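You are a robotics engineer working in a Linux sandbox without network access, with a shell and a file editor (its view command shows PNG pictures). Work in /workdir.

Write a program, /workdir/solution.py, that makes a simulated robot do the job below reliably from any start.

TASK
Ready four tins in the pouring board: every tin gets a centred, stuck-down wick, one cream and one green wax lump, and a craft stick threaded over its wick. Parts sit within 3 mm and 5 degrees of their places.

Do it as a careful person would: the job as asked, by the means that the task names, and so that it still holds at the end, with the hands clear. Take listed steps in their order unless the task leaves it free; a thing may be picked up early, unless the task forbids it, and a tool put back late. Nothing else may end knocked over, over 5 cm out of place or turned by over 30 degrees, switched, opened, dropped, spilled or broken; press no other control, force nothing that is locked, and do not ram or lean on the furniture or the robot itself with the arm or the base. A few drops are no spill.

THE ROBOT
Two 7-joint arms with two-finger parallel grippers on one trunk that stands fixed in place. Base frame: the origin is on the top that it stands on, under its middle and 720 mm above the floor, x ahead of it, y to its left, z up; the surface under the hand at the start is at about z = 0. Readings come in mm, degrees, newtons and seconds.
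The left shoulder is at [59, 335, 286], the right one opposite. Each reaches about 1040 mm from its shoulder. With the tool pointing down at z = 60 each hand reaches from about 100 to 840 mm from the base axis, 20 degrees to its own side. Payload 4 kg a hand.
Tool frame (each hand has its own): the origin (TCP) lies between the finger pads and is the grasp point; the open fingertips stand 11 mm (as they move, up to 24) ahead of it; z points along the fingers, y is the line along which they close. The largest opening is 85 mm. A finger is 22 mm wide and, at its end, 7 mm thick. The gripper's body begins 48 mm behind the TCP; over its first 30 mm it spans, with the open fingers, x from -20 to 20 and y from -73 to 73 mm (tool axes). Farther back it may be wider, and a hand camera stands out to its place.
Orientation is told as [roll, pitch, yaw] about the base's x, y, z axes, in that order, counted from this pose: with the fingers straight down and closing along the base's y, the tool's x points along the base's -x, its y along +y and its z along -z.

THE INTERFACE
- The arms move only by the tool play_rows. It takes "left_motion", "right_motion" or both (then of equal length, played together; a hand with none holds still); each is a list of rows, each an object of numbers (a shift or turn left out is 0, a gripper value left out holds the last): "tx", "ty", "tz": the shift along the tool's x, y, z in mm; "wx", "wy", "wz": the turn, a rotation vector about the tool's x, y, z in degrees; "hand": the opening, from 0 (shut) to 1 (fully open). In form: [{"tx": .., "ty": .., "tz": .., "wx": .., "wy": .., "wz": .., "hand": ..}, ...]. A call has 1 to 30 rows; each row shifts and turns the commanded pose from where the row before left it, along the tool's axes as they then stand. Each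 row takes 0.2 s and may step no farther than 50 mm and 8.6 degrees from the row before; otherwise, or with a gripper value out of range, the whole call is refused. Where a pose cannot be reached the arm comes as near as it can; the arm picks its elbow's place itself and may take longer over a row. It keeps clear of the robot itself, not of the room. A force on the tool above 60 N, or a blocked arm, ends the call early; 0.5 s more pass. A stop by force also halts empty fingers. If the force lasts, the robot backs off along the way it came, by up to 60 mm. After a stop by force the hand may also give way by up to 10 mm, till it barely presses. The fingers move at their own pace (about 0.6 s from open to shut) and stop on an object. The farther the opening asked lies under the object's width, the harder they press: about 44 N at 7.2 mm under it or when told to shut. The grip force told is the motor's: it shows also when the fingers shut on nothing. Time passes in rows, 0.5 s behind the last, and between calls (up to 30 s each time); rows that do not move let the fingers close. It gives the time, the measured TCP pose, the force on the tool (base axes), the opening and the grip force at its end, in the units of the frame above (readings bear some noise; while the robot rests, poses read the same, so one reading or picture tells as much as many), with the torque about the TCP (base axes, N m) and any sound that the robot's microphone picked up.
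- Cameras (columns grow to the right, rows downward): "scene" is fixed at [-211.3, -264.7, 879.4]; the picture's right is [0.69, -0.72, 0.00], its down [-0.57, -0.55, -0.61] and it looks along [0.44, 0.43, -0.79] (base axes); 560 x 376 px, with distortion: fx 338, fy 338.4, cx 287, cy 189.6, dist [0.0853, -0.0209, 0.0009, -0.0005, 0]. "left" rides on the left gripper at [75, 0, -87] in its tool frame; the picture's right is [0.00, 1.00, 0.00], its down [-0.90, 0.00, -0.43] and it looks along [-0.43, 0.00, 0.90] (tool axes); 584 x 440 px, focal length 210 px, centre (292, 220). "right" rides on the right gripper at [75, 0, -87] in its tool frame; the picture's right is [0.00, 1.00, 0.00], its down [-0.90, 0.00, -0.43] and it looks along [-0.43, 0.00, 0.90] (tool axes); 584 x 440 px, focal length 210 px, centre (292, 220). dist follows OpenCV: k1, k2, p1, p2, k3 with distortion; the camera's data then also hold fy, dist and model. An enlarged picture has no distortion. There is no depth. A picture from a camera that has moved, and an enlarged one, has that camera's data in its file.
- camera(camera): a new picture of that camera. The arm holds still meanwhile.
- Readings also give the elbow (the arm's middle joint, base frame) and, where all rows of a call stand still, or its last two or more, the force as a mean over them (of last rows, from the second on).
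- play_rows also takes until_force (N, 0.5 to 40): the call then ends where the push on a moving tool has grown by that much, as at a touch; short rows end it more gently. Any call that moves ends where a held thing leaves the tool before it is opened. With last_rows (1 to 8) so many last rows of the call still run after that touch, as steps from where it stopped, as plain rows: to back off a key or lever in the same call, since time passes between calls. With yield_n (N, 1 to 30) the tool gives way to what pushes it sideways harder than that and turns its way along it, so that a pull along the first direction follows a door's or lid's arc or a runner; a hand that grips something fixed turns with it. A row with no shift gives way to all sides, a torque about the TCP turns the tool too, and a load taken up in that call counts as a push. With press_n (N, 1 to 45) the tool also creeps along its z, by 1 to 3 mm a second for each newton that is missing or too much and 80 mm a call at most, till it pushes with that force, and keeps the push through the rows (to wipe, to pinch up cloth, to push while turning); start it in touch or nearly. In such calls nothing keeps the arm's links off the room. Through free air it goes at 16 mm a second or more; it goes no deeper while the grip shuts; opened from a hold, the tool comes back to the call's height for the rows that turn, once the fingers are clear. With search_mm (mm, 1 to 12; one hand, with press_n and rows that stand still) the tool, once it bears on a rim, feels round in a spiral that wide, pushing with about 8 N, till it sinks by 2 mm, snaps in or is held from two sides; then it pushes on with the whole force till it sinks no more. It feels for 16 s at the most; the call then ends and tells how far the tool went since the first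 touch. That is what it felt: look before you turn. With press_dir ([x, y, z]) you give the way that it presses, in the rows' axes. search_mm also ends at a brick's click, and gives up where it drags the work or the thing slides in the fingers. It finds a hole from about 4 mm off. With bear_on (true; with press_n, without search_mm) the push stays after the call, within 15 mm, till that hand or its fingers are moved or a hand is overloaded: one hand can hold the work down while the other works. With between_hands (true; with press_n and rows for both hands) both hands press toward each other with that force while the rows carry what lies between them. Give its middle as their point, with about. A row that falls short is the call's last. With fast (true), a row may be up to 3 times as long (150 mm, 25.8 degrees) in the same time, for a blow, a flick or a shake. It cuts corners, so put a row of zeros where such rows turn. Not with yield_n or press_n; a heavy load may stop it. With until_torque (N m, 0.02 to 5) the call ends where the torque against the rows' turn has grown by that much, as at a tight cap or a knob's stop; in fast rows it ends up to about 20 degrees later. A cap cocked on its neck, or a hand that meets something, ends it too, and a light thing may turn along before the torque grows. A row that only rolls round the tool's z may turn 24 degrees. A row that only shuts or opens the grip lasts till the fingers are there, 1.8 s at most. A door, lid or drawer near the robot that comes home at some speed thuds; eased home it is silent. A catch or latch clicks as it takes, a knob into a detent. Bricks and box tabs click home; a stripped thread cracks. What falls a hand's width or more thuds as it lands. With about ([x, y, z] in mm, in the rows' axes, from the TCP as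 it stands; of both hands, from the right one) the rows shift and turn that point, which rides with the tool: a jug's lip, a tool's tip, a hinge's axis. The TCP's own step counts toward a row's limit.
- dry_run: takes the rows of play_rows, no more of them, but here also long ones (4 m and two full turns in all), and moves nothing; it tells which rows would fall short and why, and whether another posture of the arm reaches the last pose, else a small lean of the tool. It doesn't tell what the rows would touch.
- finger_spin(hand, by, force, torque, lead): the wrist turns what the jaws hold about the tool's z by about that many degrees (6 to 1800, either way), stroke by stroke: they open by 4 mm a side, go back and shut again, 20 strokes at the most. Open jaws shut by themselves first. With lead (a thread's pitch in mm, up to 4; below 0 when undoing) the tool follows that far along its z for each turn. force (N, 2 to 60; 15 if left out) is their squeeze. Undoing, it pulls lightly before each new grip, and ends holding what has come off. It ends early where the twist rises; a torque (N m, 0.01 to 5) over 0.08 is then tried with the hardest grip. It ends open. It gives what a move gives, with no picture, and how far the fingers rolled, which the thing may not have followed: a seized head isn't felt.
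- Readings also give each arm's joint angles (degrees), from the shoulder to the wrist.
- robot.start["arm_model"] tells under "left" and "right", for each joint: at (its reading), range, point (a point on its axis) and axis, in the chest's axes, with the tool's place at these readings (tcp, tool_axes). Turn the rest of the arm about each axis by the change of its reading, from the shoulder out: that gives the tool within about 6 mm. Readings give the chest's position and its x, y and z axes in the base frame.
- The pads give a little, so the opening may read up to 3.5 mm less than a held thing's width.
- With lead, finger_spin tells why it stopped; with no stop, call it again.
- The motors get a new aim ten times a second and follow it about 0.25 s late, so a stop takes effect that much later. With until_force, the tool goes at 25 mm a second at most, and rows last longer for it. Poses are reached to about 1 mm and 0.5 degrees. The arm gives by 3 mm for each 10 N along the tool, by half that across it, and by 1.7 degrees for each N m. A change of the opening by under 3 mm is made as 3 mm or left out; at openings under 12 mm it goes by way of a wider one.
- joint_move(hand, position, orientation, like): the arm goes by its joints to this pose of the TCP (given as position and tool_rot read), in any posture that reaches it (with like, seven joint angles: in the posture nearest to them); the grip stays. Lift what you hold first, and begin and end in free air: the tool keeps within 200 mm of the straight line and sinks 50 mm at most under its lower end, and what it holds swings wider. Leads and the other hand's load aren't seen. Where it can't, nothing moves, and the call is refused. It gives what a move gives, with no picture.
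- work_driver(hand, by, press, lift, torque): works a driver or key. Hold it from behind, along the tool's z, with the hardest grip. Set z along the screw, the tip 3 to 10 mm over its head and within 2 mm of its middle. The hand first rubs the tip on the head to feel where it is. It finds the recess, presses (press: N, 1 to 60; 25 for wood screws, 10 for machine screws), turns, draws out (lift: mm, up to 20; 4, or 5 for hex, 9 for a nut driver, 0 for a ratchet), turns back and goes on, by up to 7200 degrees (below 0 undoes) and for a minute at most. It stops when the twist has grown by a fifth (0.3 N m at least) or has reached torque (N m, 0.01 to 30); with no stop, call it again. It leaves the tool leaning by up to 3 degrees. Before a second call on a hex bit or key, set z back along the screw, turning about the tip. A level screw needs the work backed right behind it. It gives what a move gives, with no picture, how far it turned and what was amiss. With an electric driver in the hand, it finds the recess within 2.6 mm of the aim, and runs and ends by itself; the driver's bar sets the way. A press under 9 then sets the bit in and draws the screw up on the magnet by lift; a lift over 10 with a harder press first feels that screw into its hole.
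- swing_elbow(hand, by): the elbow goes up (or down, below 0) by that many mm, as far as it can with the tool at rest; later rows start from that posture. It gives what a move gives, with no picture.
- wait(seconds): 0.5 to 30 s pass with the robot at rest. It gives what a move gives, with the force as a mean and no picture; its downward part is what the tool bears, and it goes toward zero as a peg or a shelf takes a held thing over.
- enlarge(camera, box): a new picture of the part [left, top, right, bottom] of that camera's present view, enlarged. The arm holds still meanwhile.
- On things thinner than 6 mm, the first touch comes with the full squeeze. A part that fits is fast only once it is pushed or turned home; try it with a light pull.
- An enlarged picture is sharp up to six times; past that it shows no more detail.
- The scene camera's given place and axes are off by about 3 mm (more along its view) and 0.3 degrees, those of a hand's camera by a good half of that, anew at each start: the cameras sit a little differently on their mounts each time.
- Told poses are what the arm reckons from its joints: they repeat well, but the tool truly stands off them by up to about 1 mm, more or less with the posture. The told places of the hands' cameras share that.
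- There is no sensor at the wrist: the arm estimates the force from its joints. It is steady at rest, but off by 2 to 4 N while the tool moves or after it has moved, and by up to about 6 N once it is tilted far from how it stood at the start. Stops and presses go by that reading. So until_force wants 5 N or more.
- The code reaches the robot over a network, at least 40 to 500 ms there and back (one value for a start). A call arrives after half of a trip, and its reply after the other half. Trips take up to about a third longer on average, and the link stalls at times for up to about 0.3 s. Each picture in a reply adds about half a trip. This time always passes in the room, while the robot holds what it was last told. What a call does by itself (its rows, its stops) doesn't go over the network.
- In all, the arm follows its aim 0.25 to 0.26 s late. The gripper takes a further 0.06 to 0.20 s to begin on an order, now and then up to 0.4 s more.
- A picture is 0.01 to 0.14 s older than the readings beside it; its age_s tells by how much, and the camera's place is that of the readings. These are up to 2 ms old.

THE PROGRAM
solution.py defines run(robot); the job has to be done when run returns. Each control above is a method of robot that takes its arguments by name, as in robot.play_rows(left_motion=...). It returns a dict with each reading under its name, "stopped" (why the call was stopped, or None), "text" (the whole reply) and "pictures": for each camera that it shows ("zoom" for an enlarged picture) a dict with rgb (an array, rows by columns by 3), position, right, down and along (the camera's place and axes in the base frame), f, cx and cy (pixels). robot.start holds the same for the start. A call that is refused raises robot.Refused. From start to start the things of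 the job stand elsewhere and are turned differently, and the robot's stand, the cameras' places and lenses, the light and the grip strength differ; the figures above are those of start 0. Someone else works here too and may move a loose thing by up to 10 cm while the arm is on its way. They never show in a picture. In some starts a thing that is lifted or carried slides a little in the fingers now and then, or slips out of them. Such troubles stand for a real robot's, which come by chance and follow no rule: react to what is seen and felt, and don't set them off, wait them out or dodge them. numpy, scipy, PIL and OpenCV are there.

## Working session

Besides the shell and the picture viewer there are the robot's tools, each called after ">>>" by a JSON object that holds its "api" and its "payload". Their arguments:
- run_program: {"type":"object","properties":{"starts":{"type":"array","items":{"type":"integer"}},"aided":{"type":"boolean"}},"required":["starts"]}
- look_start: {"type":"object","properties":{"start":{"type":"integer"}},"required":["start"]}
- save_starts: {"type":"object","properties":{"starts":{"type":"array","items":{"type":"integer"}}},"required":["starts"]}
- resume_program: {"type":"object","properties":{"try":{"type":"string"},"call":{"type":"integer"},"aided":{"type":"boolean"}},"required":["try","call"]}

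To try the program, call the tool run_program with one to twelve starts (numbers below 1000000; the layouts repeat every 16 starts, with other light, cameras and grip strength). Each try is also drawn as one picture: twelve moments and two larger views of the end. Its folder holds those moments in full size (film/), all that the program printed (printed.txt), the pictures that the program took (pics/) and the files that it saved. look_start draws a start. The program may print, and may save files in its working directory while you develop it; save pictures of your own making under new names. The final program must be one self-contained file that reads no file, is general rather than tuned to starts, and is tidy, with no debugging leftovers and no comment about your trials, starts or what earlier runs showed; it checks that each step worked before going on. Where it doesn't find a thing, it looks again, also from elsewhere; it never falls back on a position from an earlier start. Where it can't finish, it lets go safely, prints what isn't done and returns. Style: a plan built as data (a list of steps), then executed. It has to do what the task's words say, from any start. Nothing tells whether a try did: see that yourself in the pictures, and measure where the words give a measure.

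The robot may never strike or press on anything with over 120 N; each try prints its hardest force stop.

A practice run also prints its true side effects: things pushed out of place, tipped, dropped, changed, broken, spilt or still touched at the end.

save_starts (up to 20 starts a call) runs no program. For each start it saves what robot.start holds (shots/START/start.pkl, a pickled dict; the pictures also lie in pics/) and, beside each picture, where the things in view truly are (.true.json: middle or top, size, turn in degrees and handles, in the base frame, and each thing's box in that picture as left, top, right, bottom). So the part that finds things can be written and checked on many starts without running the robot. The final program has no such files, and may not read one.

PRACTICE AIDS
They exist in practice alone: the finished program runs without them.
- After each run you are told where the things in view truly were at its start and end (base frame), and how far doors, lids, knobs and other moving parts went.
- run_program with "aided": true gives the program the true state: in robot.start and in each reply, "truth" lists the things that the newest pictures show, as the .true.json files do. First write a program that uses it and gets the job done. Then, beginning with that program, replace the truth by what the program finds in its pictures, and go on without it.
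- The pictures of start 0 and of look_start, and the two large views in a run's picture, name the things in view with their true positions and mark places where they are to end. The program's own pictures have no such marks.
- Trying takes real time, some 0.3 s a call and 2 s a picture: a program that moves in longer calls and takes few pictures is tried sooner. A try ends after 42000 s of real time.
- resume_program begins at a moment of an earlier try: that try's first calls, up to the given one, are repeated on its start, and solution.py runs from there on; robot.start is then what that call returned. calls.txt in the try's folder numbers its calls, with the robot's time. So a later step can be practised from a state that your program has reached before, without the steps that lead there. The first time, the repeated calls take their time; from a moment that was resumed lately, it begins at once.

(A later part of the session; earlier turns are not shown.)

>>> {"api": "run_program", "payload": {"starts": [200,201,202,203,204,205,206,207]}}

```text
start 200: the program ran to its end; ended at 1014 s after 661 calls; force stops 0; side effects: none; picture: runs/046_start200/film.png
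truly, at the start (base frame, mm): pouring board middle [319.0, 97.0, 9.0], turned -95.0 degrees; small gold tin middle [452.0, 45.0, 20.0], turned -40.0 degrees; sticky-footed wick middle [174.0, -101.0, 37.0], turned 8.0 degrees; soy wax lump middle [420.0, 234.0, 9.0], turned -162.0 degrees; green wax lump middle [276.0, 426.0, 9.0], turned 99.0 degrees; drilled craft stick middle [407.0, -132.0, 15.0], turned -92.0 degrees; small gold tin middle [199.0, 351.0, 20.0], turned -171.0 degrees; sticky-footed wick middle [180.0, -147.0, 37.0], turned 8.0 degrees; soy wax lump middle [547.0, 218.0, 9.0], turned -37.0 degrees; green wax lump middle [485.0, 411.0, 9.0], turned -91.0 degrees; drilled craft stick middle [406.0, -180.0, 15.0], turned -92.0 degrees; small gold tin middle [155.0, 587.0, 20.0], turned -3.0 degrees; sticky-footed wick middle [187.0, -192.0, 37.0], turned 8.0 degrees; soy wax lump middle [76.0, 148.0, 9.0], turned -147.0 degrees; green wax lump middle [346.0, 405.0, 9.0], turned 172.0 degrees; drilled craft stick middle [404.0, -228.0, 15.0], turned -92.0 degrees
truly, at the end (base frame, mm): pouring board middle [319.0, 97.0, 9.0], turned -95.0 degrees; small gold tin middle [308.0, -17.0, 28.0], turned -45.0 degrees; sticky-footed wick middle [309.0, -17.0, 45.0], turned 49.0 degrees; soy wax lump middle [306.0, -33.0, 20.0], turned -6.0 degrees; green wax lump middle [331.0, 228.0, 20.0], turned -5.0 degrees; drilled craft stick middle [309.0, -17.0, 49.0], turned -95.0 degrees; small gold tin middle [322.0, 135.0, 28.0], turned 169.0 degrees; sticky-footed wick middle [323.0, 135.0, 45.0], turned 50.0 degrees; soy wax lump middle [314.0, 42.0, 20.0], turned -95.0 degrees; green wax lump middle [316.0, 76.0, 20.0], turned -96.0 degrees; drilled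 craft stick middle [316.0, 59.0, 49.0], turned -96.0 degrees; small gold tin middle [329.0, 210.0, 28.0], turned -23.0 degrees; soy wax lump middle [328.0, 193.0, 20.0], turned -5.0 degrees; green wax lump middle [324.0, 151.0, 20.0], turned 174.0 degrees; drilled craft stick middle [323.0, 135.0, 49.0], turned -96.0 degrees; small gold tin middle [315.0, 59.0, 28.0], turned 8.0 degrees
All four tins are ready.

start 201: the program ran to its end; ended at 1001 s after 673 calls; force stops 0; side effects: none; picture: runs/046_start201/film.png
truly, at the start (base frame, mm): pouring board middle [310.0, 293.0, 9.0], turned -90.0 degrees; small gold tin middle [413.0, 652.0, 20.0], turned 142.0 degrees; sticky-footed wick middle [203.0, 112.0, 37.0], turned 5.0 degrees; soy wax lump middle [446.0, 558.0, 9.0], turned -26.0 degrees; green wax lump middle [517.0, 452.0, 9.0], turned 2.0 degrees; drilled craft stick middle [471.0, 68.0, 15.0], turned -123.0 degrees; small gold tin middle [371.0, 549.0, 20.0], turned -100.0 degrees; sticky-footed wick middle [207.0, 66.0, 37.0], turned 5.0 degrees; soy wax lump middle [273.0, 855.0, 9.0], turned 6.0 degrees; green wax lump middle [220.0, 433.0, 9.0], turned 83.0 degrees; drilled craft stick middle [446.0, 27.0, 15.0], turned -123.0 degrees; small gold tin middle [118.0, 435.0, 20.0], turned 139.0 degrees; sticky-footed wick middle [210.0, 20.0, 37.0], turned 5.0 degrees; soy wax lump middle [413.0, 724.0, 9.0], turned -136.0 degrees; green wax lump middle [289.0, 614.0, 8.0], turned 172.0 degrees; drilled craft stick middle [420.0, -13.0, 15.0], turned -123.0 degrees
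truly, at the end (base frame, mm): pouring board middle [311.0, 292.0, 9.0], turned -89.0 degrees; small gold tin middle [311.0, 330.0, 28.0], turned 98.0 degrees; sticky-footed wick middle [313.0, 177.0, 45.0], turned 51.0 degrees; green wax lump middle [312.0, 194.0, 19.0], turned 180.0 degrees; drilled craft stick middle [313.0, 177.0, 49.0], turned -90.0 degrees; small gold tin middle [312.0, 255.0, 28.0], turned 155.0 degrees; sticky-footed wick middle [312.0, 255.0, 45.0], turned 33.0 degrees; soy wax lump middle [310.0, 389.0, 20.0], turned -89.0 degrees; green wax lump middle [311.0, 347.0, 20.0], turned 91.0 degrees; drilled craft stick middle [313.0, 255.0, 49.0], turned -90.0 degrees; small gold tin middle [310.0, 406.0, 28.0], turned 169.0 degrees; sticky-footed wick middle [312.0, 330.0, 45.0], turned 65.0 degrees; green wax lump middle [310.0, 422.0, 20.0], turned 91.0 degrees; drilled craft stick middle [312.0, 330.0, 49.0], turned -89.0 degrees; small gold tin middle [312.0, 178.0, 28.0], turned -120.0 degrees; sticky-footed wick middle [311.0, 405.0, 45.0], turned 141.0 degrees
tin 4, cream lump: the cream lump is off its place
tin 2, green lump: the green lump does not lie as it was seen
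tin 3, green lump: the green lump was set down for a better grip
tin 4, green lump: the green lump was set down for a better grip
All four tins are ready.

start 202: the program ran to its end; ended at 1037 s after 671 calls; force stops 0; side effects: none; picture: runs/046_start202/film.png
truly, at the start (base frame, mm): pouring board middle [325.0, 199.0, 9.0], turned -86.0 degrees; small gold tin middle [475.0, 205.0, 20.0], turned 57.0 degrees; sticky-footed wick middle [198.0, -42.0, 37.0], turned -31.0 degrees; soy wax lump middle [201.0, 246.0, 9.0], turned -34.0 degrees; green wax lump middle [402.0, 745.0, 9.0], turned 91.0 degrees; drilled craft stick middle [366.0, -36.0, 15.0], turned -65.0 degrees; small gold tin middle [355.0, 509.0, 20.0], turned 20.0 degrees; sticky-footed wick middle [174.0, -82.0, 37.0], turned -31.0 degrees; green wax lump middle [184.0, 404.0, 9.0], turned 80.0 degrees; drilled craft stick middle [387.0, -80.0, 15.0], turned -65.0 degrees; small gold tin middle [40.0, 563.0, 20.0], turned -142.0 degrees; sticky-footed wick middle [151.0, -122.0, 37.0], turned -31.0 degrees; soy wax lump middle [457.0, 592.0, 9.0], turned -111.0 degrees; green wax lump middle [446.0, 356.0, 9.0], turned 85.0 degrees; drilled craft stick middle [408.0, -123.0, 15.0], turned -65.0 degrees; small gold tin middle [263.0, 460.0, 20.0], turned -8.0 degrees
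truly, at the end (base frame, mm): pouring board middle [327.0, 198.0, 9.0], turned -86.0 degrees; small gold tin middle [335.0, 84.0, 28.0], turned 30.0 degrees; soy wax lump middle [320.0, 295.0, 20.0], turned -175.0 degrees; green wax lump middle [324.0, 252.0, 20.0], turned 5.0 degrees; drilled craft stick middle [337.0, 83.0, 49.0], turned -86.0 degrees; small gold tin middle [330.0, 160.0, 28.0], turned -81.0 degrees; green wax lump middle [319.0, 329.0, 20.0], turned -176.0 degrees; drilled craft stick middle [331.0, 160.0, 49.0], turned -86.0 degrees; small gold tin middle [319.0, 312.0, 28.0], turned -108.0 degrees; drilled craft stick middle [325.0, 235.0, 49.0], turned -86.0 degrees; small gold tin middle [325.0, 236.0, 28.0], turned -109.0 degrees; sticky-footed wick middle [320.0, 313.0, 45.0], turned 74.0 degrees; drilled craft stick middle [320.0, 312.0, 49.0], turned -86.0 degrees
tin 4, green lump: the green lump was set down for a better grip
All four tins are ready.

start 203: the program ran to its end; ended at 1253 s after 737 calls; force stops 0; side effects: none; picture: runs/046_start203/film.png
truly, at the start (base frame, mm): pouring board middle [278.0, 37.0, 9.0], turned -5.0 degrees; small gold tin middle [287.0, 257.0, 20.0], turned 129.0 degrees; sticky-footed wick middle [204.0, -136.0, 37.0], turned -24.0 degrees; soy wax lump middle [6.0, 397.0, 9.0], turned 82.0 degrees; green wax lump middle [265.0, 326.0, 9.0], turned 25.0 degrees; drilled craft stick middle [440.0, -108.0, 15.0], turned -117.0 degrees; small gold tin middle [49.0, 208.0, 20.0], turned -166.0 degrees; sticky-footed wick middle [185.0, -178.0, 37.0], turned -24.0 degrees; soy wax lump middle [176.0, 402.0, 9.0], turned 82.0 degrees; green wax lump middle [261.0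, 448.0, 9.0], turned -167.0 degrees; drilled craft stick middle [418.0, -150.0, 15.0], turned -117.0 degrees; small gold tin middle [17.0, 498.0, 20.0], turned 26.0 degrees; sticky-footed wick middle [166.0, -220.0, 37.0], turned -24.0 degrees; soy wax lump middle [382.0, 629.0, 9.0], turned -127.0 degrees; green wax lump middle [403.0, 298.0, 9.0], turned -173.0 degrees; drilled craft stick middle [396.0, -193.0, 15.0], turned -117.0 degrees
truly, at the end (base frame, mm): pouring board middle [277.0, 36.0, 9.0], turned -4.0 degrees; small gold tin middle [315.0, 34.0, 28.0], turned 95.0 degrees; sticky-footed wick middle [391.0, 28.0, 45.0], turned -27.0 degrees; soy wax lump middle [181.0, 43.0, 20.0], turned -3.0 degrees; green wax lump middle [222.0, 41.0, 19.0], turned 86.0 degrees; drilled craft stick middle [316.0, 34.0, 49.0], turned 176.0 degrees; small gold tin middle [239.0, 39.0, 28.0], turned 145.0 degrees; sticky-footed wick middle [316.0, 33.0, 44.0], turned -32.0 degrees; green wax lump middle [147.0, 46.0, 20.0], turned 176.0 degrees; drilled craft stick middle [391.0, 28.0, 49.0], turned 176.0 degrees; small gold tin middle [164.0, 44.0, 28.0], turned -68.0 degrees; sticky-footed wick middle [239.0, 39.0, 44.0], turned 18.0 degrees; drilled craft stick middle [239.0, 40.0, 49.0], turned 176.0 degrees; small gold tin middle [391.0, 28.0, 28.0], turned -51.0 degrees; sticky-footed wick middle [164.0, 43.0, 45.0], turned -46.0 degrees; drilled craft stick middle [164.0, 44.0, 49.0], turned 176.0 degrees
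tin 3, set in: the tin does not lie as it was seen
tin 3, set in: the tin is not where it was seen
tin 2, cream lump: the cream lump does not lie as it was seen
tin 2, cream lump: the cream lump was set down for a better grip
tin 3, cream lump: the cream lump was set down for a better grip
tin 4, cream lump: the cream lump was set down for a better grip
All four tins are ready.

start 204: the program ran to its end; ended at 1293 s after 718 calls; force stops 0; side effects: none; picture: runs/046_start204/film.png
truly, at the start (base frame, mm): pouring board middle [400.0, 31.0, 9.0], turned -175.0 degrees; small gold tin middle [202.0, 357.0, 20.0], turned -98.0 degrees; sticky-footed wick middle [262.0, -95.0, 37.0], turned -11.0 degrees; soy wax lump middle [459.0, 528.0, 9.0], turned -168.0 degrees; green wax lump middle [409.0, 376.0, 9.0], turned -6.0 degrees; drilled craft stick middle [426.0, -83.0, 15.0], turned -110.0 degrees; small gold tin middle [296.0, 352.0, 20.0], turned 143.0 degrees; sticky-footed wick middle [253.0, -140.0, 37.0], turned -11.0 degrees; soy wax lump middle [264.0, 421.0, 9.0], turned -77.0 degrees; green wax lump middle [428.0, 569.0, 11.0], turned 177.0 degrees; drilled craft stick middle [410.0, -129.0, 15.0], turned -110.0 degrees; small gold tin middle [301.0, 234.0, 20.0], turned -128.0 degrees; sticky-footed wick middle [244.0, -185.0, 37.0], turned -11.0 degrees; green wax lump middle [463.0, 371.0, 9.0], turned -69.0 degrees; drilled craft stick middle [394.0, -174.0, 15.0], turned -110.0 degrees; small gold tin middle [432.0, 196.0, 20.0], turned 159.0 degrees
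truly, at the end (base frame, mm): pouring board middle [399.0, 31.0, 9.0], turned -175.0 degrees; small gold tin middle [512.0, 41.0, 28.0], turned -93.0 degrees; sticky-footed wick middle [286.0, 22.0, 44.0], turned -36.0 degrees; drilled craft stick middle [286.0, 21.0, 49.0], turned -175.0 degrees; small gold tin middle [437.0, 34.0, 28.0], turned 103.0 degrees; soy wax lump middle [344.0, 27.0, 19.0], turned -85.0 degrees; green wax lump middle [529.0, 42.0, 19.0], turned 95.0 degrees; drilled craft stick middle [361.0, 28.0, 49.0], turned -175.0 degrees; small gold tin middle [361.0, 28.0, 28.0], turned -153.0 degrees; sticky-footed wick middle [437.0, 34.0, 44.0], turned -13.0 degrees; soy wax lump middle [495.0, 39.0, 19.0], turned 5.0 degrees; green wax lump middle [378.0, 29.0, 19.0], turned -175.0 degrees; drilled craft stick middle [436.0, 34.0, 49.0], turned -175.0 degrees; small gold tin middle [285.0, 21.0, 28.0], turned 149.0 degrees; sticky-footed wick middle [513.0, 40.0, 44.0], turned -80.0 degrees; green wax lump middle [454.0, 36.0, 19.0], turned -85.0 degrees
tin 4, cream lump: the left arm fell short
tin 4, cream lump: the cream lump was set down for a better grip
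tin 4, green lump: the green lump does not lie as it was seen
tin 4, green lump: the green lump was set down for a better grip
All four tins are ready.

start 205: the program ran to its end; ended at 998 s after 688 calls; force stops 0; side effects: none; picture: runs/046_start205/film.png
truly, at the start (base frame, mm): pouring board middle [427.0, 279.0, 9.0], turned -18.0 degrees; small gold tin middle [66.0, 669.0, 20.0], turned -115.0 degrees; sticky-footed wick middle [244.0, 102.0, 37.0], turned -20.0 degrees; soy wax lump middle [99.0, 494.0, 9.0], turned 105.0 degrees; green wax lump middle [454.0, 854.0, 9.0], turned 22.0 degrees; drilled craft stick middle [367.0, 49.0, 15.0], turned -72.0 degrees; small gold tin middle [175.0, 326.0, 20.0], turned -52.0 degrees; sticky-footed wick middle [228.0, 59.0, 37.0], turned -20.0 degrees; soy wax lump middle [321.0, 713.0, 15.0], turned -128.0 degrees; green wax lump middle [322.0, 579.0, 9.0], turned 88.0 degrees; drilled craft stick middle [381.0, 3.0, 15.0], turned -72.0 degrees; small gold tin middle [439.0, 506.0, 20.0], turned -20.0 degrees; sticky-footed wick middle [212.0, 16.0, 37.0], turned -20.0 degrees; soy wax lump middle [351.0, 438.0, 9.0], turned -13.0 degrees; green wax lump middle [353.0, 475.0, 9.0], turned -51.0 degrees; drilled craft stick middle [396.0, -43.0, 15.0], turned -72.0 degrees
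truly, at the end (base frame, mm): pouring board middle [427.0, 280.0, 9.0], turned -18.0 degrees; small gold tin middle [391.0, 291.0, 28.0], turned 167.0 degrees; soy wax lump middle [407.0, 286.0, 19.0], turned -18.0 degrees; green wax lump middle [303.0, 320.0, 20.0], turned 163.0 degrees; drilled craft stick middle [535.0, 244.0, 49.0], turned -18.0 degrees; small gold tin middle [318.0, 314.0, 28.0], turned -85.0 degrees; drilled craft stick middle [463.0, 267.0, 49.0], turned -18.0 degrees; small gold tin middle [535.0, 245.0, 28.0], turned -83.0 degrees; sticky-footed wick middle [390.0, 291.0, 44.0], turned 22.0 degrees; drilled craft stick middle [391.0, 291.0, 49.0], turned -18.0 degrees; small gold tin middle [463.0, 268.0, 28.0], turned -148.0 degrees; sticky-footed wick middle [319.0, 314.0, 45.0], turned -47.0 degrees; soy wax lump middle [334.0, 309.0, 20.0], turned -18.0 degrees; green wax lump middle [374.0, 297.0, 19.0], turned 72.0 degrees; drilled craft stick middle [319.0, 314.0, 49.0], turned -18.0 degrees
tin 2, cream lump: the cream lump is not where it was seen
tin 3, cream lump: the cream lump was set down for a better grip
tin 4, cream lump: the cream lump was set down for a better grip
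All four tins are ready.

start 206: the program ran to its end; ended at 940 s after 659 calls; force stops 0; side effects: none; picture: runs/046_start206/film.png
truly, at the start (base frame, mm): pouring board middle [503.0, 130.0, 9.0], turned -57.0 degrees; small gold tin middle [683.0, 431.0, 20.0], turned -147.0 degrees; sticky-footed wick middle [254.0, 219.0, 37.0], turned -65.0 degrees; soy wax lump middle [440.0, 609.0, 9.0], turned 99.0 degrees; green wax lump middle [742.0, 565.0, 15.0], turned 173.0 degrees; drilled craft stick middle [331.0, 23.0, 15.0], turned -149.0 degrees; small gold tin middle [412.0, 409.0, 20.0], turned 137.0 degrees; sticky-footed wick middle [213.0, 200.0, 37.0], turned -65.0 degrees; soy wax lump middle [678.0, 161.0, 9.0], turned -81.0 degrees; green wax lump middle [613.0, 614.0, 9.0], turned -64.0 degrees; drilled craft stick middle [289.0, -2.0, 15.0], turned -149.0 degrees; small gold tin middle [474.0, 539.0, 20.0], turned 120.0 degrees; sticky-footed wick middle [171.0, 180.0, 37.0], turned -65.0 degrees; soy wax lump middle [871.0, 557.0, 15.0], turned -76.0 degrees; green wax lump middle [581.0, 460.0, 9.0], turned 43.0 degrees; drilled craft stick middle [248.0, -26.0, 15.0], turned -149.0 degrees
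truly, at the end (base frame, mm): pouring board middle [504.0, 130.0, 9.0], turned -57.0 degrees; small gold tin middle [525.0, 98.0, 28.0], turned 157.0 degrees; soy wax lump middle [492.0, 148.0, 19.0], turned 33.0 degrees; green wax lump middle [433.0, 239.0, 20.0], turned -57.0 degrees; drilled craft stick middle [567.0, 35.0, 49.0], turned -57.0 degrees; small gold tin middle [566.0, 35.0, 28.0], turned 35.0 degrees; green wax lump middle [474.0, 176.0, 19.0], turned -57.0 degrees; drilled craft stick middle [526.0, 98.0, 49.0], turned -57.0 degrees; small gold tin middle [483.0, 162.0, 28.0], turned 94.0 degrees; sticky-footed wick middle [484.0, 162.0, 44.0], turned 29.0 degrees; soy wax lump middle [452.0, 212.0, 20.0], turned -57.0 degrees; drilled craft stick middle [484.0, 163.0, 49.0], turned -57.0 degrees; small gold tin middle [442.0, 226.0, 28.0], turned -21.0 degrees; sticky-footed wick middle [443.0, 226.0, 45.0], turned -124.0 degrees; drilled craft stick middle [443.0, 226.0, 49.0], turned -57.0 degrees
tin 4, cream lump: the cream lump was set down for a better grip
All four tins are ready.

start 207: the program ran to its end; ended at 1157 s after 695 calls; force stops 0; side effects: none; picture: runs/046_start207/film.png
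truly, at the start (base frame, mm): pouring board middle [403.0, 174.0, 9.0], turned -55.0 degrees; small gold tin middle [507.0, 292.0, 20.0], turned -78.0 degrees; sticky-footed wick middle [209.0, 212.0, 37.0], turned -45.0 degrees; soy wax lump middle [731.0, 347.0, 9.0], turned 171.0 degrees; green wax lump middle [553.0, 367.0, 9.0], turned 48.0 degrees; drilled craft stick middle [312.0, 45.0, 15.0], turned -124.0 degrees; small gold tin middle [261.0, 395.0, 20.0], turned -25.0 degrees; sticky-footed wick middle [177.0, 180.0, 37.0], turned -45.0 degrees; soy wax lump middle [863.0, 486.0, 9.0], turned 67.0 degrees; green wax lump middle [300.0, 482.0, 9.0], turned 70.0 degrees; drilled craft stick middle [285.0, 5.0, 15.0], turned -124.0 degrees; small gold tin middle [653.0, 324.0, 20.0], turned -163.0 degrees; sticky-footed wick middle [144.0, 147.0, 37.0], turned -45.0 degrees; soy wax lump middle [843.0, 616.0, 9.0], turned -99.0 degrees; green wax lump middle [684.0, 405.0, 9.0], turned 154.0 degrees; drilled craft stick middle [258.0, -35.0, 15.0], turned -124.0 degrees
truly, at the end (base frame, mm): pouring board middle [402.0, 173.0, 9.0], turned -55.0 degrees; small gold tin middle [467.0, 79.0, 28.0], turned -104.0 degrees; drilled craft stick middle [466.0, 79.0, 49.0], turned -55.0 degrees; small gold tin middle [337.0, 267.0, 28.0], turned -80.0 degrees; soy wax lump middle [390.0, 190.0, 19.0], turned 125.0 degrees; green wax lump middle [327.0, 280.0, 20.0], turned 35.0 degrees; drilled craft stick middle [423.0, 141.0, 49.0], turned -55.0 degrees; small gold tin middle [423.0, 142.0, 28.0], turned 127.0 degrees; sticky-footed wick middle [381.0, 204.0, 44.0], turned -73.0 degrees; soy wax lump middle [347.0, 253.0, 20.0], turned -55.0 degrees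; green wax lump middle [370.0, 218.0, 19.0], turned -145.0 degrees; drilled craft stick middle [380.0, 204.0, 49.0], turned -56.0 degrees; small gold tin middle [380.0, 204.0, 28.0], turned 70.0 degrees; sticky-footed wick middle [337.0, 266.0, 45.0], turned 11.0 degrees; drilled craft stick middle [337.0, 266.0, 49.0], turned -56.0 degrees
tin 3, set in: the tin does not lie as it was seen
tin 3, set in: the tin is not where it was seen
tin 2, cream lump: the cream lump was set down for a better grip
tin 3, cream lump: the cream lump was set down for a better grip
tin 4, cream lump: the cream lump was set down for a better grip
All four tins are ready.
```

```bash
cd /workdir && for d in runs/046*; do echo "== $d"; grep -v "better grip" $d/printed.txt | cut -c1-150 | head -14; done
```

```text
== runs/046_start200
All four tins are ready.
== runs/046_start201
tin 4, cream lump: the cream lump is off its place
tin 2, green lump: the green lump does not lie as it was seen
All four tins are ready.
== runs/046_start202
All four tins are ready.
== runs/046_start203
tin 3, set in: the tin does not lie as it was seen
tin 3, set in: the tin is not where it was seen
tin 2, cream lump: the cream lump does not lie as it was seen
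All four tins are ready.
== runs/046_start204
tin 4, cream lump: the left arm fell short
tin 4, green lump: the green lump does not lie as it was seen
All four tins are ready.
== runs/046_start205
tin 2, cream lump: the cream lump is not where it was seen
All four tins are ready.
== runs/046_start206
All four tins are ready.
== runs/046_start207
tin 3, set in: the tin does not lie as it was seen
tin 3, set in: the tin is not where it was seen
All four tins are ready.
```

```bash
cd /workdir; ls runs/046_start200 runs/046_start200/film runs/046_start200/pics 2>&1 | head -40 | tr '\n' ' '; cp solution.py solution_046.py
```

```text
runs/046_start200: calls.txt film film.png pics printed.txt solution.py  runs/046_start200/film: 00_0s.png 01_44s.png 02_91s.png 03_116s.png 04_168s.png 05_239s.png 06_336s.png 07_465s.png 08_643s.png 09_764s.png 10_893s.png 11_1014s.png  runs/046_start200/pics: 000_left.json 000_left.png 000_right.json 000_right.png 000_scene.json 000_scene.png 007_left.json 007_left.png 009_left.json 009_left.png 012_left.json 012_left.png 014_right.json 014_right.png 017_right.json 017_right.png 019_right.json 
```

View /workdir/runs/046_start202/film.png

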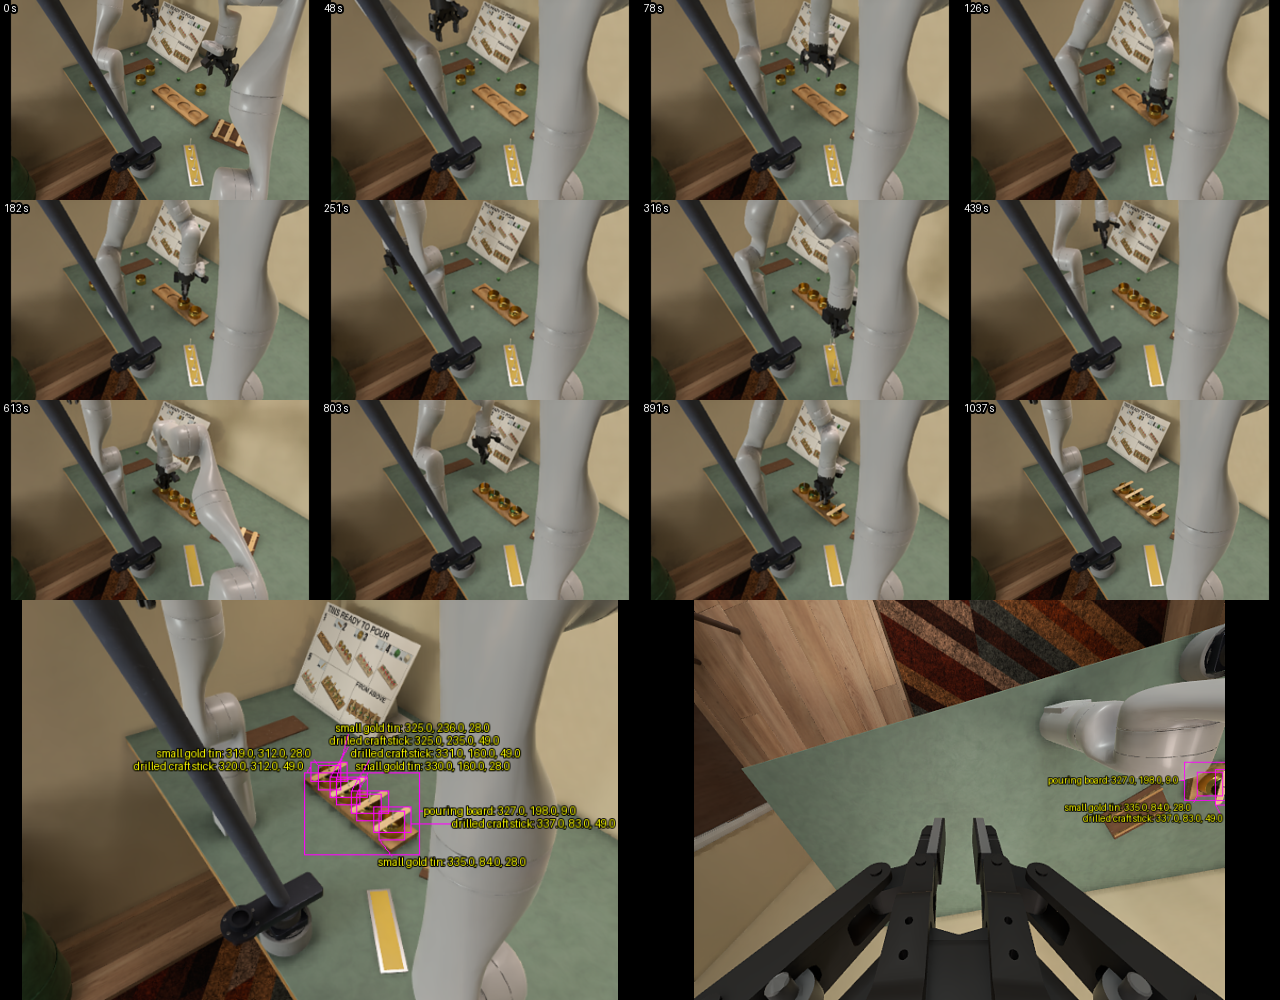

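```bash
cd /workdir; ls; ls runs | tail -20; wc -l src/*.py solution.py; cmp solution.py solution_046.py && echo same
```

```text
__pycache__
build.sh
dev
montage.py
pics
runs
shots
solution.py
solution_046.py
src
src_ctx4
src_ctx5
src_ctx7
start0
truth_table.py
044_start136
044_start137
044_start138
044_start139
044_start141
044_start142
045_start136
045_start139
045_start142
045_start143
045_start146
045_start149
046_start200
046_start201
046_start202
046_start203
046_start204
046_start205
046_start206
046_start207
    17 src/00_head.py
   103 src/10_geometry.py
   113 src/20_kinematics.py
   236 src/30_arm.py
   172 src/40_view.py
   349 src/50_things.py
   294 src/60_room.py
   614 src/70_job.py
    35 src/90_run.py
  1924 solution.py
  3857 total
same
```

```bash
cd /workdir; cat src/00_head.py src/10_geometry.py src/20_kinematics.py src/30_arm.py | grep -v '#dev$'
```

```text
"""Ready four candle tins in the pouring board.

Lengths are in mm, angles in degrees and forces in N. A pose is a 4 x 4 matrix in
the base frame. A thing's own frame has its origin in the middle of its underside.
"""
import itertools
from collections import Counter, namedtuple
from contextlib import suppress
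from dataclasses import dataclass, replace
from functools import partial

import cv2
import numpy as np
from scipy.ndimage import binary_fill_holes
from scipy.sparse.csgraph import dijkstra
from scipy.spatial.transform import Rotation


class Trouble(Exception):
    """A step did not work out."""


# ------------------------------------------------------------------ geometry

def spin(axis, degrees):
    """Rotations about x, y or z (0, 1, 2) for an array of angles."""
    angle = np.radians(degrees)
    i, j = (axis + 1) % 3, (axis + 2) % 3
    matrix = np.zeros(np.shape(angle) + (3, 3))
    matrix[..., axis, axis] = 1
    matrix[..., i, i] = matrix[..., j, j] = np.cos(angle)
    matrix[..., j, i] = np.sin(angle)
    matrix[..., i, j] = -np.sin(angle)
    return matrix


def frame(rotation, origin):
    matrix = np.eye(4)
    matrix[:3, :3], matrix[:3, 3] = rotation, origin
    return matrix


def pose(x=0.0, y=0.0, z=0.0, yaw=0.0, pitch=0.0, roll=0.0):
    return frame(spin(2, yaw) @ spin(1, pitch) @ spin(0, roll), (x, y, z))


def twisted(twist):
    """The pose for a shift and a rotation vector, given as six numbers."""
    return frame(cv2.Rodrigues(np.radians(twist[3:]))[0], twist[:3])


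def twist_of(matrix):
    turn = Rotation.from_matrix(matrix[:3, :3]).as_rotvec(degrees=True)
    return np.concatenate([matrix[:3, 3], turn])


def inverse(matrix):
    return frame(matrix[:3, :3].T, -matrix[:3, :3].T @ matrix[:3, 3])


def carry(matrix, points):
    """Points of a frame, told in the frame in which that one is given."""
    return np.asarray(points, float) @ matrix[:3, :3].T + matrix[:3, 3]


def raised(matrix, height):
    return pose(z=height) @ matrix


def heading(matrix):
    return np.degrees(np.arctan2(matrix[1, 0], matrix[0, 0]))


def lean(matrix):
    """The angle between a frame's z axis and the plumb line."""
    return np.degrees(np.arccos(min(1.0, abs(matrix[2, 2]))))


def wrapped(angle, period=360.0):
    return (angle + period / 2) % period - period / 2


def apart(first, second):
    """The distance between two poses, seen from above."""
    return float(np.hypot(*(first[:2, 3] - second[:2, 3])))


def length(vectors):
    return np.linalg.norm(vectors, axis=-1)


def unit(vectors):
    return vectors / np.maximum(length(vectors), 1e-9)[..., None]


# An upright obstacle: a rectangle grown by a radius, whose -x face may lean back.
Block = namedtuple("Block", "x y yaw half_x half_y radius top slope", defaults=[0.0])


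def block_gaps(spheres, blocks):
    """For sets of spheres (..., n, 4), the least distance to any of the blocks."""
    x, y, yaw, half_x, half_y, radius, top, slope = np.array(blocks, float).T
    dx, dy, z = spheres[..., :1] - x, spheres[..., 1:2] - y, spheres[..., 2:3]
    cos, sin = np.cos(np.radians(yaw)), np.sin(np.radians(yaw))
    along = dx * cos + dy * sin
    out_x = np.maximum(along - half_x, (slope * z - along - half_x) / np.hypot(1, slope))
    out_y = np.abs(dy * cos - dx * sin) - half_y

    def joined(a, b):
        return np.where((a > 0) & (b > 0), np.hypot(a, b), np.maximum(a, b))

    gaps = joined(joined(out_x, out_y) - radius, z - top) - spheres[..., 3:]
    return gaps.min(axis=(-1, -2))


def sphere_gaps(spheres, others):
    """For sets of spheres (..., n, 4), the least distance to any of the others (m, 4)."""
    gaps = length(spheres[..., None, :3] - others[:, :3]) - spheres[..., 3:] - others[:, 3]
    return gaps.min(axis=(-1, -2))


# ------------------------------------------------------------------ the arms' build

UPPER_ARM, FOREARM, WRIST_TO_TCP, CRANK = 420.8, 314.4, 309.5, 12.0
SHOULDERS = {"left": (60.0, 330.0, 286.0), "right": (60.0, -330.0, 286.0)}
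JOINT_SIGNS = {"left": (-1, 1, 1, 1, 1, 1, 1), "right": (1, 1, -1, 1, -1, 1, -1)}
JOINT_LOW = np.array([-170.0, -120.0, -170.0, 12.0, -170.0, -115.0, -168.0])
JOINT_HIGH = np.array([170.0, 120.0, 170.0, 144.3, 170.0, 115.0, 168.0])
UPPER_ARM_ROLLS = np.array([0.0, 20.0, -20.0, 40.0, -40.0, 60.0, -60.0])
JOINT_GIVE, TOOL_GIVE = 0.74e-6, 0.33
WIDEST = 85.0
FINGERS_DOWN = pose(roll=180)
TOLD_ZERO = pose(pitch=180)
CAMERA_MOUNT = pose(75.0, 0.0, -87.5, pitch=-25.5) @ pose(yaw=90)
ROBOT_POSTS = [Block(0, 0, 0, 0, 0, 80, 150), Block(0, 0, 0, 0, 0, 45, 3000),
               *(Block(x, y, 0, 0, 0, 49, 330) for x, y, _ in SHOULDERS.values()),
               *(Block(x - 32, y, 0, 32, 36, 0, 110) for x, y, _ in SHOULDERS.values())]
SHOULDER_BALLS = np.array([(*shoulder, 76.0) for shoulder in SHOULDERS.values()])


def fingertip(opening):
    """How far the fingertips stand ahead of the TCP."""
    return np.sqrt(57.15 ** 2 - (opening / 2 - 6) ** 2) - 32.95


def hand_spheres(opening):
    """Spheres (x, y, z, radius) in the tool frame that fill the gripper and its camera."""
    tip, pad = fingertip(opening), opening / 2
    finger = [(x, pad + 3.5, tip - back, 4.5) for x in (-7, 0, 7) for back in (4, 14, 24, 34)]
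    finger += [(0, pad + 7, tip - back, 8) for back in (13, 23, 33, 43)]
    finger += [(0, pad + 12, tip - 54, 17), (0, 30 + pad * 0.62, -38, 17),
               (0, 46 + pad * 0.28, -55, 18), (0, 42, -78, 22), (0, 14, -68, 22)]
    mirrored = [(x, -y, z, radius) for x, y, z, radius in finger]
    body = [(0, 0, -92, 40), (0, 0, -122, 42), (0, 0, -155, 45), (-35, 0, -105, 29),
            (77, 0, -100, 29), (50, 0, -118, 26), (52, 24, -165, 27), (52, -24, -165, 27)]
    return np.array(finger + mirrored + body, float)


class Linkage:
    """The kinematics of one arm: a ball joint at the shoulder and at the wrist, and an elbow."""

    def __init__(self, side):
        self.shoulder = np.array(SHOULDERS[side])
        self.signs = np.array(JOINT_SIGNS[side])
        self.crank = CRANK * self.signs[2]

    def chain(self, joints):
        """The elbow, the wrist, the TCP and the tool's axes for postures (..., 7)."""
        q = np.moveaxis(joints * self.signs, -1, 0)
        upper = spin(2, q[0]) @ spin(1, q[1])
        fore = upper @ spin(2, q[2]) @ spin(1, q[3])
        axes = fore @ spin(2, q[4]) @ spin(1, q[5]) @ spin(2, q[6] + 180)
        elbow = self.shoulder + UPPER_ARM * upper[..., 2] + self.crank * (upper[..., 1] - fore[..., 1])
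        wrist = elbow + FOREARM * fore[..., 2]
        return elbow, wrist, wrist + WRIST_TO_TCP * axes[..., 2], axes

    def tool(self, joints):
        _, _, tcp, axes = self.chain(joints)
        return frame(axes, tcp)

    def postures(self, tool, rolls=UPPER_ARM_ROLLS):
        """A posture for each roll of the upper arm and each way of the wrist; NaN if none."""
        reach = tool[:3, 3] - WRIST_TO_TCP * tool[:3, 2] - self.shoulder
        roll = np.radians(np.tile(rolls, 2)) * self.signs[2]
        way = np.repeat([1.0, -1.0], len(rolls))
        cos, sin = np.cos(roll), np.sin(roll)
        excess = reach @ reach - UPPER_ARM ** 2 - FOREARM ** 2 - 2 * self.crank ** 2 * (1 - cos)
        with np.errstate(invalid="ignore"):
            bend = (np.arccos(excess / (2 * FOREARM * np.hypot(UPPER_ARM, self.crank * sin)))
                    + np.arctan2(self.crank * sin, UPPER_ARM))
            out = FOREARM * np.sin(bend) * cos + self.crank * sin
            aside = FOREARM * np.sin(bend) * sin + self.crank * (1 - cos)
            up = UPPER_ARM + FOREARM * np.cos(bend)
            dip = np.arccos(reach[2] / np.hypot(out, up)) - np.arctan2(out, up)
        swing = (np.arctan2(reach[1], reach[0])
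                 - np.arctan2(aside, out * np.cos(dip) + up * np.sin(dip)))
        inner = np.degrees([swing, dip, roll, bend])
        fore = spin(2, inner[0]) @ spin(1, inner[1]) @ spin(2, inner[2]) @ spin(1, inner[3])
        rest = fore.transpose(0, 2, 1) @ tool[:3, :3] @ spin(2, 180)
        outer = np.degrees([np.arctan2(way * rest[:, 1, 2], way * rest[:, 0, 2]),
                            way * np.arccos(np.clip(rest[:, 2, 2], -1, 1)),
                            np.arctan2(way * rest[:, 2, 1], -way * rest[:, 2, 0])])
        joints = wrapped(np.vstack([inner, outer]).T * self.signs)
        joints[~np.all((joints >= JOINT_LOW) & (joints <= JOINT_HIGH), axis=1)] = np.nan
        return joints

    def spheres(self, joints, hand):
        """The spheres that fill the hand, and those of the links, for postures (n, 7)."""
        elbow, wrist, tcp, axes = self.chain(joints)
        centres = tcp[:, None] + hand[:, :3] @ axes.transpose(0, 2, 1)

        def filled(points, radii):
            radii = np.broadcast_to(radii, points.shape[:2])
            return np.concatenate([points, radii[..., None]], axis=2)

        def between(start, end, shares):
            return end[:, None] + (start - end)[:, None] * np.array(shares)[:, None]

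        links = np.concatenate([between(self.shoulder, elbow, np.linspace(0, 0.6, 6)),
                                between(elbow, wrist, np.linspace(0, 0.84, 6)),
                                between(tcp, wrist, [0.13, 0.26, 0.39])], axis=1)
        return np.concatenate([filled(centres, hand[:, 3]), filled(links, 52.0)], axis=1)


def awkwardness(joints):
    """How far postures (..., 7) are from those in which straight moves go best."""
    near_limit = np.maximum(0, np.abs(joints) - [140, 100, 140, 138, 75, 100, 140]).sum(axis=-1)
    stretched = np.maximum(0, 35 - joints[..., 3])
    straight_wrist = np.maximum(0, 18 - np.abs(joints[..., 5]))
    behind_post = np.maximum(0, joints[..., 0] - 85)
    return (1.5 * np.abs(joints[..., 2]) + 40 * (joints[..., 5] < 0) + 3 * (near_limit + stretched)
            + 6 * (straight_wrist + behind_post))


# ------------------------------------------------------------------ moving an arm

class Dropped(Trouble):
    """What the hand held has left it."""


class Refusal(Trouble):
    """The robot did not take a call."""


class NoWay(Trouble):
    """An arm cannot get to a posture."""


class Arm:
    """One arm with its gripper and camera. All that it does keeps clear of the room."""

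    def __init__(self, link, room, side):
        self.link, self.room, self.side = link, room, side
        self.linkage = Linkage(side)
        self.partner = None
        self.rest = self.joints
        self.aim = self.tool
        self.trail, self.visited = [self.tool[:3, 3]] * 2, []
        self.load, self.load_width = np.zeros((0, 4)), 0.0
        self.camera = Camera(self)
        self.random = np.random.default_rng(0)

    def reading(self, name):
        return np.array(self.link.latest[f"{self.side}_{name}"], float)

    @property
    def tool(self):
        roll, pitch, yaw = self.reading("tool_rot")
        return pose(*self.reading("position"), yaw, pitch, roll) @ TOLD_ZERO

    @property
    def joints(self):
        return self.reading("joint angles")

    @property
    def opening(self):
        return float(np.clip(self.reading("opening"), 0, WIDEST))

    @property
    def resting(self):
        return length((self.tool - self.linkage.tool(self.rest))[:3, 3]) < 15

    def spans(self, width):
        """Whether the fingers stand far enough apart for a thing of that width."""
        return self.opening >= max(width - 4.5, 0.6 * width)

    def body(self, joints=None):
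        joints = self.joints if joints is None else joints
        return self.linkage.spheres(joints[None], hand_spheres(self.opening))[0]

    def clearance(self, joints, hand, other_arm, ignore=()):
        """For each posture, the least distance from the arm to anything."""
        spheres = self.linkage.spheres(joints, hand)
        over_table = (spheres[..., 2] - 1.15 * spheres[..., 3]).min(axis=-1) + 4
        return np.minimum.reduce([block_gaps(spheres, self.room.blocks(ignore)), over_table,
                                  sphere_gaps(spheres, SHOULDER_BALLS),
                                  sphere_gaps(spheres[:, -23:], other_arm[-23:]) - 20])

    def posture_for(self, tools, opening, ignore=(), margin=2.0, beat=np.inf):
        """The cost and the best posture from which straight moves lead through these poses."""
        options = np.stack([self.linkage.postures(tool) for tool in tools], axis=1)
        sweep = np.abs(options - options[:, :1]).max(axis=(1, 2))
        costs = awkwardness(options).max(axis=1) + 0.15 * np.abs(options[:, 0] - self.joints).max(1)
        for index in np.argsort(costs)[:3]:
            if sweep[index] < 75 and costs[index] < beat:
                gap = self.clearance(path_through(options[index], 3.0), hand_spheres(opening),
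                                     self.partner.body(self.partner.rest), ignore).min()
                if gap > margin:
                    return costs[index] + 4 * max(0, 15 - gap), options[index, 0]
        return np.inf, None

    def stations(self, joints):
        """Postures by which the arm may leave or reach this one: lifted, or tucked in."""
        tool, rolls = self.linkage.tool(joints), joints[2:3]
        inward = unit((self.linkage.shoulder - tool[:3, 3]) * [1, 1, 0])
        lifted = [self.linkage.postures(pose(*inward * back) @ raised(tool, up), rolls)
                  [int(joints[5] < 0)] for up in (50, 130, 250) for back in (0, up, -up)]
        tucked = [np.array([swing, dip, 0, bend, 0, wrist, roll])
                  for swing in (joints[0], joints[0] / 2, joints[0] / 4 - 45)
                  for dip, bend, wrist in ((-7, 87, 100), (-25, 90, 115)) for roll in (joints[6], 0)]
        return [posture for posture in lifted if np.isfinite(posture).all()] + tucked

    def route(self, goal):
        """Postures that lead clear of everything from the present one to the goal."""
        stations = np.array(self.stations(self.joints) + self.stations(goal) + self.visited[-10:])
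        scattered = self.random.normal(self.random.choice(stations, 120), 30).clip(JOINT_LOW, JOINT_HIGH)
        route = self.route_over(stations, goal, 25) or self.route_over(np.vstack([stations, scattered]), goal, 15)
        if not route:
            raise NoWay(f"the {self.side} arm has no clear way")
        self.visited += route[1:]
        return route

    def route_over(self, stations, goal, margin):
        """The shortest way over some of the stations that keeps a margin, as far as its ends allow."""
        hand, other_arm = np.vstack([self.load, hand_spheres(self.opening)]), self.partner.body()
        ends = np.array([self.joints, goal])
        slack = self.clearance(ends, hand, other_arm) - 1

        def clear(postures):
            from_ends = length(self.linkage.chain(postures)[2][:, None] - self.linkage.chain(ends)[2])
            needed = np.minimum(margin, (slack + 0.1 * from_ends).min(axis=1))
            return self.clearance(postures, hand, other_arm) >= needed

        nodes = np.vstack([ends, stations[clear(stations)]])
        costs = 10 + length((nodes[:, None] - nodes) * [1, 1, 1, 1, 1, 1, 0.3])
        for _ in range(1000):
            _, following = dijkstra(costs, indices=1, return_predecessors=True)
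            if following[0] < 0:
                break
            chain = [0]
            while chain[-1] != 1:
                leg = [chain[-1], following[chain[-1]]]
                if not clear(path_through(nodes[leg], 3.0)).all():
                    costs[leg, leg[::-1]] = 0
                    break
                chain.append(leg[1])
            else:
                return list(nodes[chain])
        return []

    def travel(self, tool, posture):
        """Go through free air to a pose, once the other arm has gone to its rest."""
        self.partner.retire()
        self.follow_route(tool, posture)

    def retire(self):
        if not self.resting:
            self.rest[6] = np.clip(self.joints[6], -140, 140)
            self.follow_route(self.linkage.tool(self.rest), self.rest)

    def follow_route(self, tool, posture):
        route = self.route(posture)
        stops = [stop for leg in zip(route, route[1:]) for stop in self.short_legs(*leg)]
        for joints in stops[:-1]:
            self.joint_move(self.linkage.tool(joints), joints)
        self.joint_move(tool, posture)

    def short_legs(self, start, end):
        """Cut a joint move into legs on which the tool keeps near the straight line."""
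        tcp = self.linkage.chain(np.linspace(start, end, 9))[2]
        bulge = length(tcp - np.linspace(tcp[0], tcp[-1], 9)).max()
        if bulge < 130 and tcp[:, 2].min() > min(tcp[0, 2], tcp[-1, 2]) - 35:
            return [end]
        middle = (start + end) / 2
        return self.short_legs(start, middle) + self.short_legs(middle, end)

    def joint_move(self, tool, posture, halvings=2):
        """Go by the joints; parts of the way that are refused, as near the robot, go by rows."""
        turn = Rotation.from_matrix((tool @ TOLD_ZERO)[:3, :3]).as_euler("xyz", degrees=True)
        try:
            self.command("joint_move", tool, hand=self.side, position=tool[:3, 3].tolist(),
                         orientation=turn.tolist(), like=posture.tolist())
        except Refusal:
            middle = (self.joints + posture) / 2
            if halvings:
                self.joint_move(self.linkage.tool(middle), middle, halvings - 1)
                self.joint_move(tool, posture, halvings - 1)
            else:
                self.move((self.linkage.tool(middle), 15), (tool, 15))

    def command(self, name, aim, **arguments):
        """Make a call that moves the arm. Tells whether it ended at a touch that was asked for."""
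        stopped = self.link.call(name, **arguments)["stopped"]
        self.aim = self.tool if stopped else aim
        self.trail = [self.trail[-1], self.tool[:3, 3]]
        if not self.spans(self.load_width) or "left the tool" in (stopped or ""):
            raise Dropped("it slipped out of the fingers")
        if stopped and "until_force" not in arguments:
            raise Trouble(f"the {self.side} arm was stopped: {stopped}")
        if not stopped and length((self.tool - aim)[:3, 3]) > 15 + length(self.reading("contact_force")):
            self.aim = self.tool
            raise Trouble(f"the {self.side} arm fell short")
        return bool(stopped)

    def move(self, *legs, **options):
        """Play straight legs, each a pose and the step per row, and perhaps an opening."""
        rows, aims = [], [self.aim]
        for goal, step, *opening in legs:
            start = aims[-1]
            twist = twist_of(inverse(start) @ goal)
            count = int(max(length(twist[:3]) / step, length(twist[3:]) / 7) + 0.999) or 1
            for share in np.arange(1, count + 1) / count:
                aims.append(start @ twisted(twist * share))
                values = twist_of(inverse(aims[-2]) @ aims[-1]).tolist()
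                values += [float(width) / WIDEST for width in opening]
                rows.append(dict(zip(("tx", "ty", "tz", "wx", "wy", "wz", "hand"), values)))
        for first in range(0, len(rows), 30):
            motion = {f"{self.side}_motion": rows[first:first + 30]}
            if self.command("play_rows", aims[min(first + 30, len(rows))], **motion, **options):
                return True
        return False

    def grip(self, opening):
        self.move((self.aim, 1, opening))

    def bearing(self, tool, force):
        """The aim at which the arm, as it gives, bears straight down on something at a tool pose."""
        push = np.array([0.0, 0.0, -force])
        levers = tool[:3, 3] - [self.linkage.shoulder, self.linkage.chain(self.joints)[0]]
        give = JOINT_GIVE * np.cross(np.cross(levers, push), levers).sum(axis=0) + TOOL_GIVE * push
        return pose(*give) @ tool

    def touch(self, depth, force=6.0, step=1.0):
        """Go straight down till something is felt. Tells whether it was."""
        return self.move((raised(self.aim, -depth), step), until_force=force)


def path_through(postures, step):
    """Postures along straight lines in joint space, at most a step of degrees apart."""
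    legs = [np.linspace(a, b, int(np.abs(b - a).max() / step) + 1, endpoint=False)
            for a, b in zip(postures, postures[1:])]
    return np.vstack(legs + [postures[-1:]])


class Link:
    """The line to the robot; keeps the latest readings."""

    def __init__(self, robot):
        self.robot = robot
        self.latest = dict(robot.start)

    def call(self, name, **arguments):
        try:
            reply = getattr(self.robot, name)(**arguments)
        except self.robot.Refused as refusal:
            raise Refusal(f"{name} was refused: {refusal}") from refusal
        self.latest.update(reply)
        return reply
```

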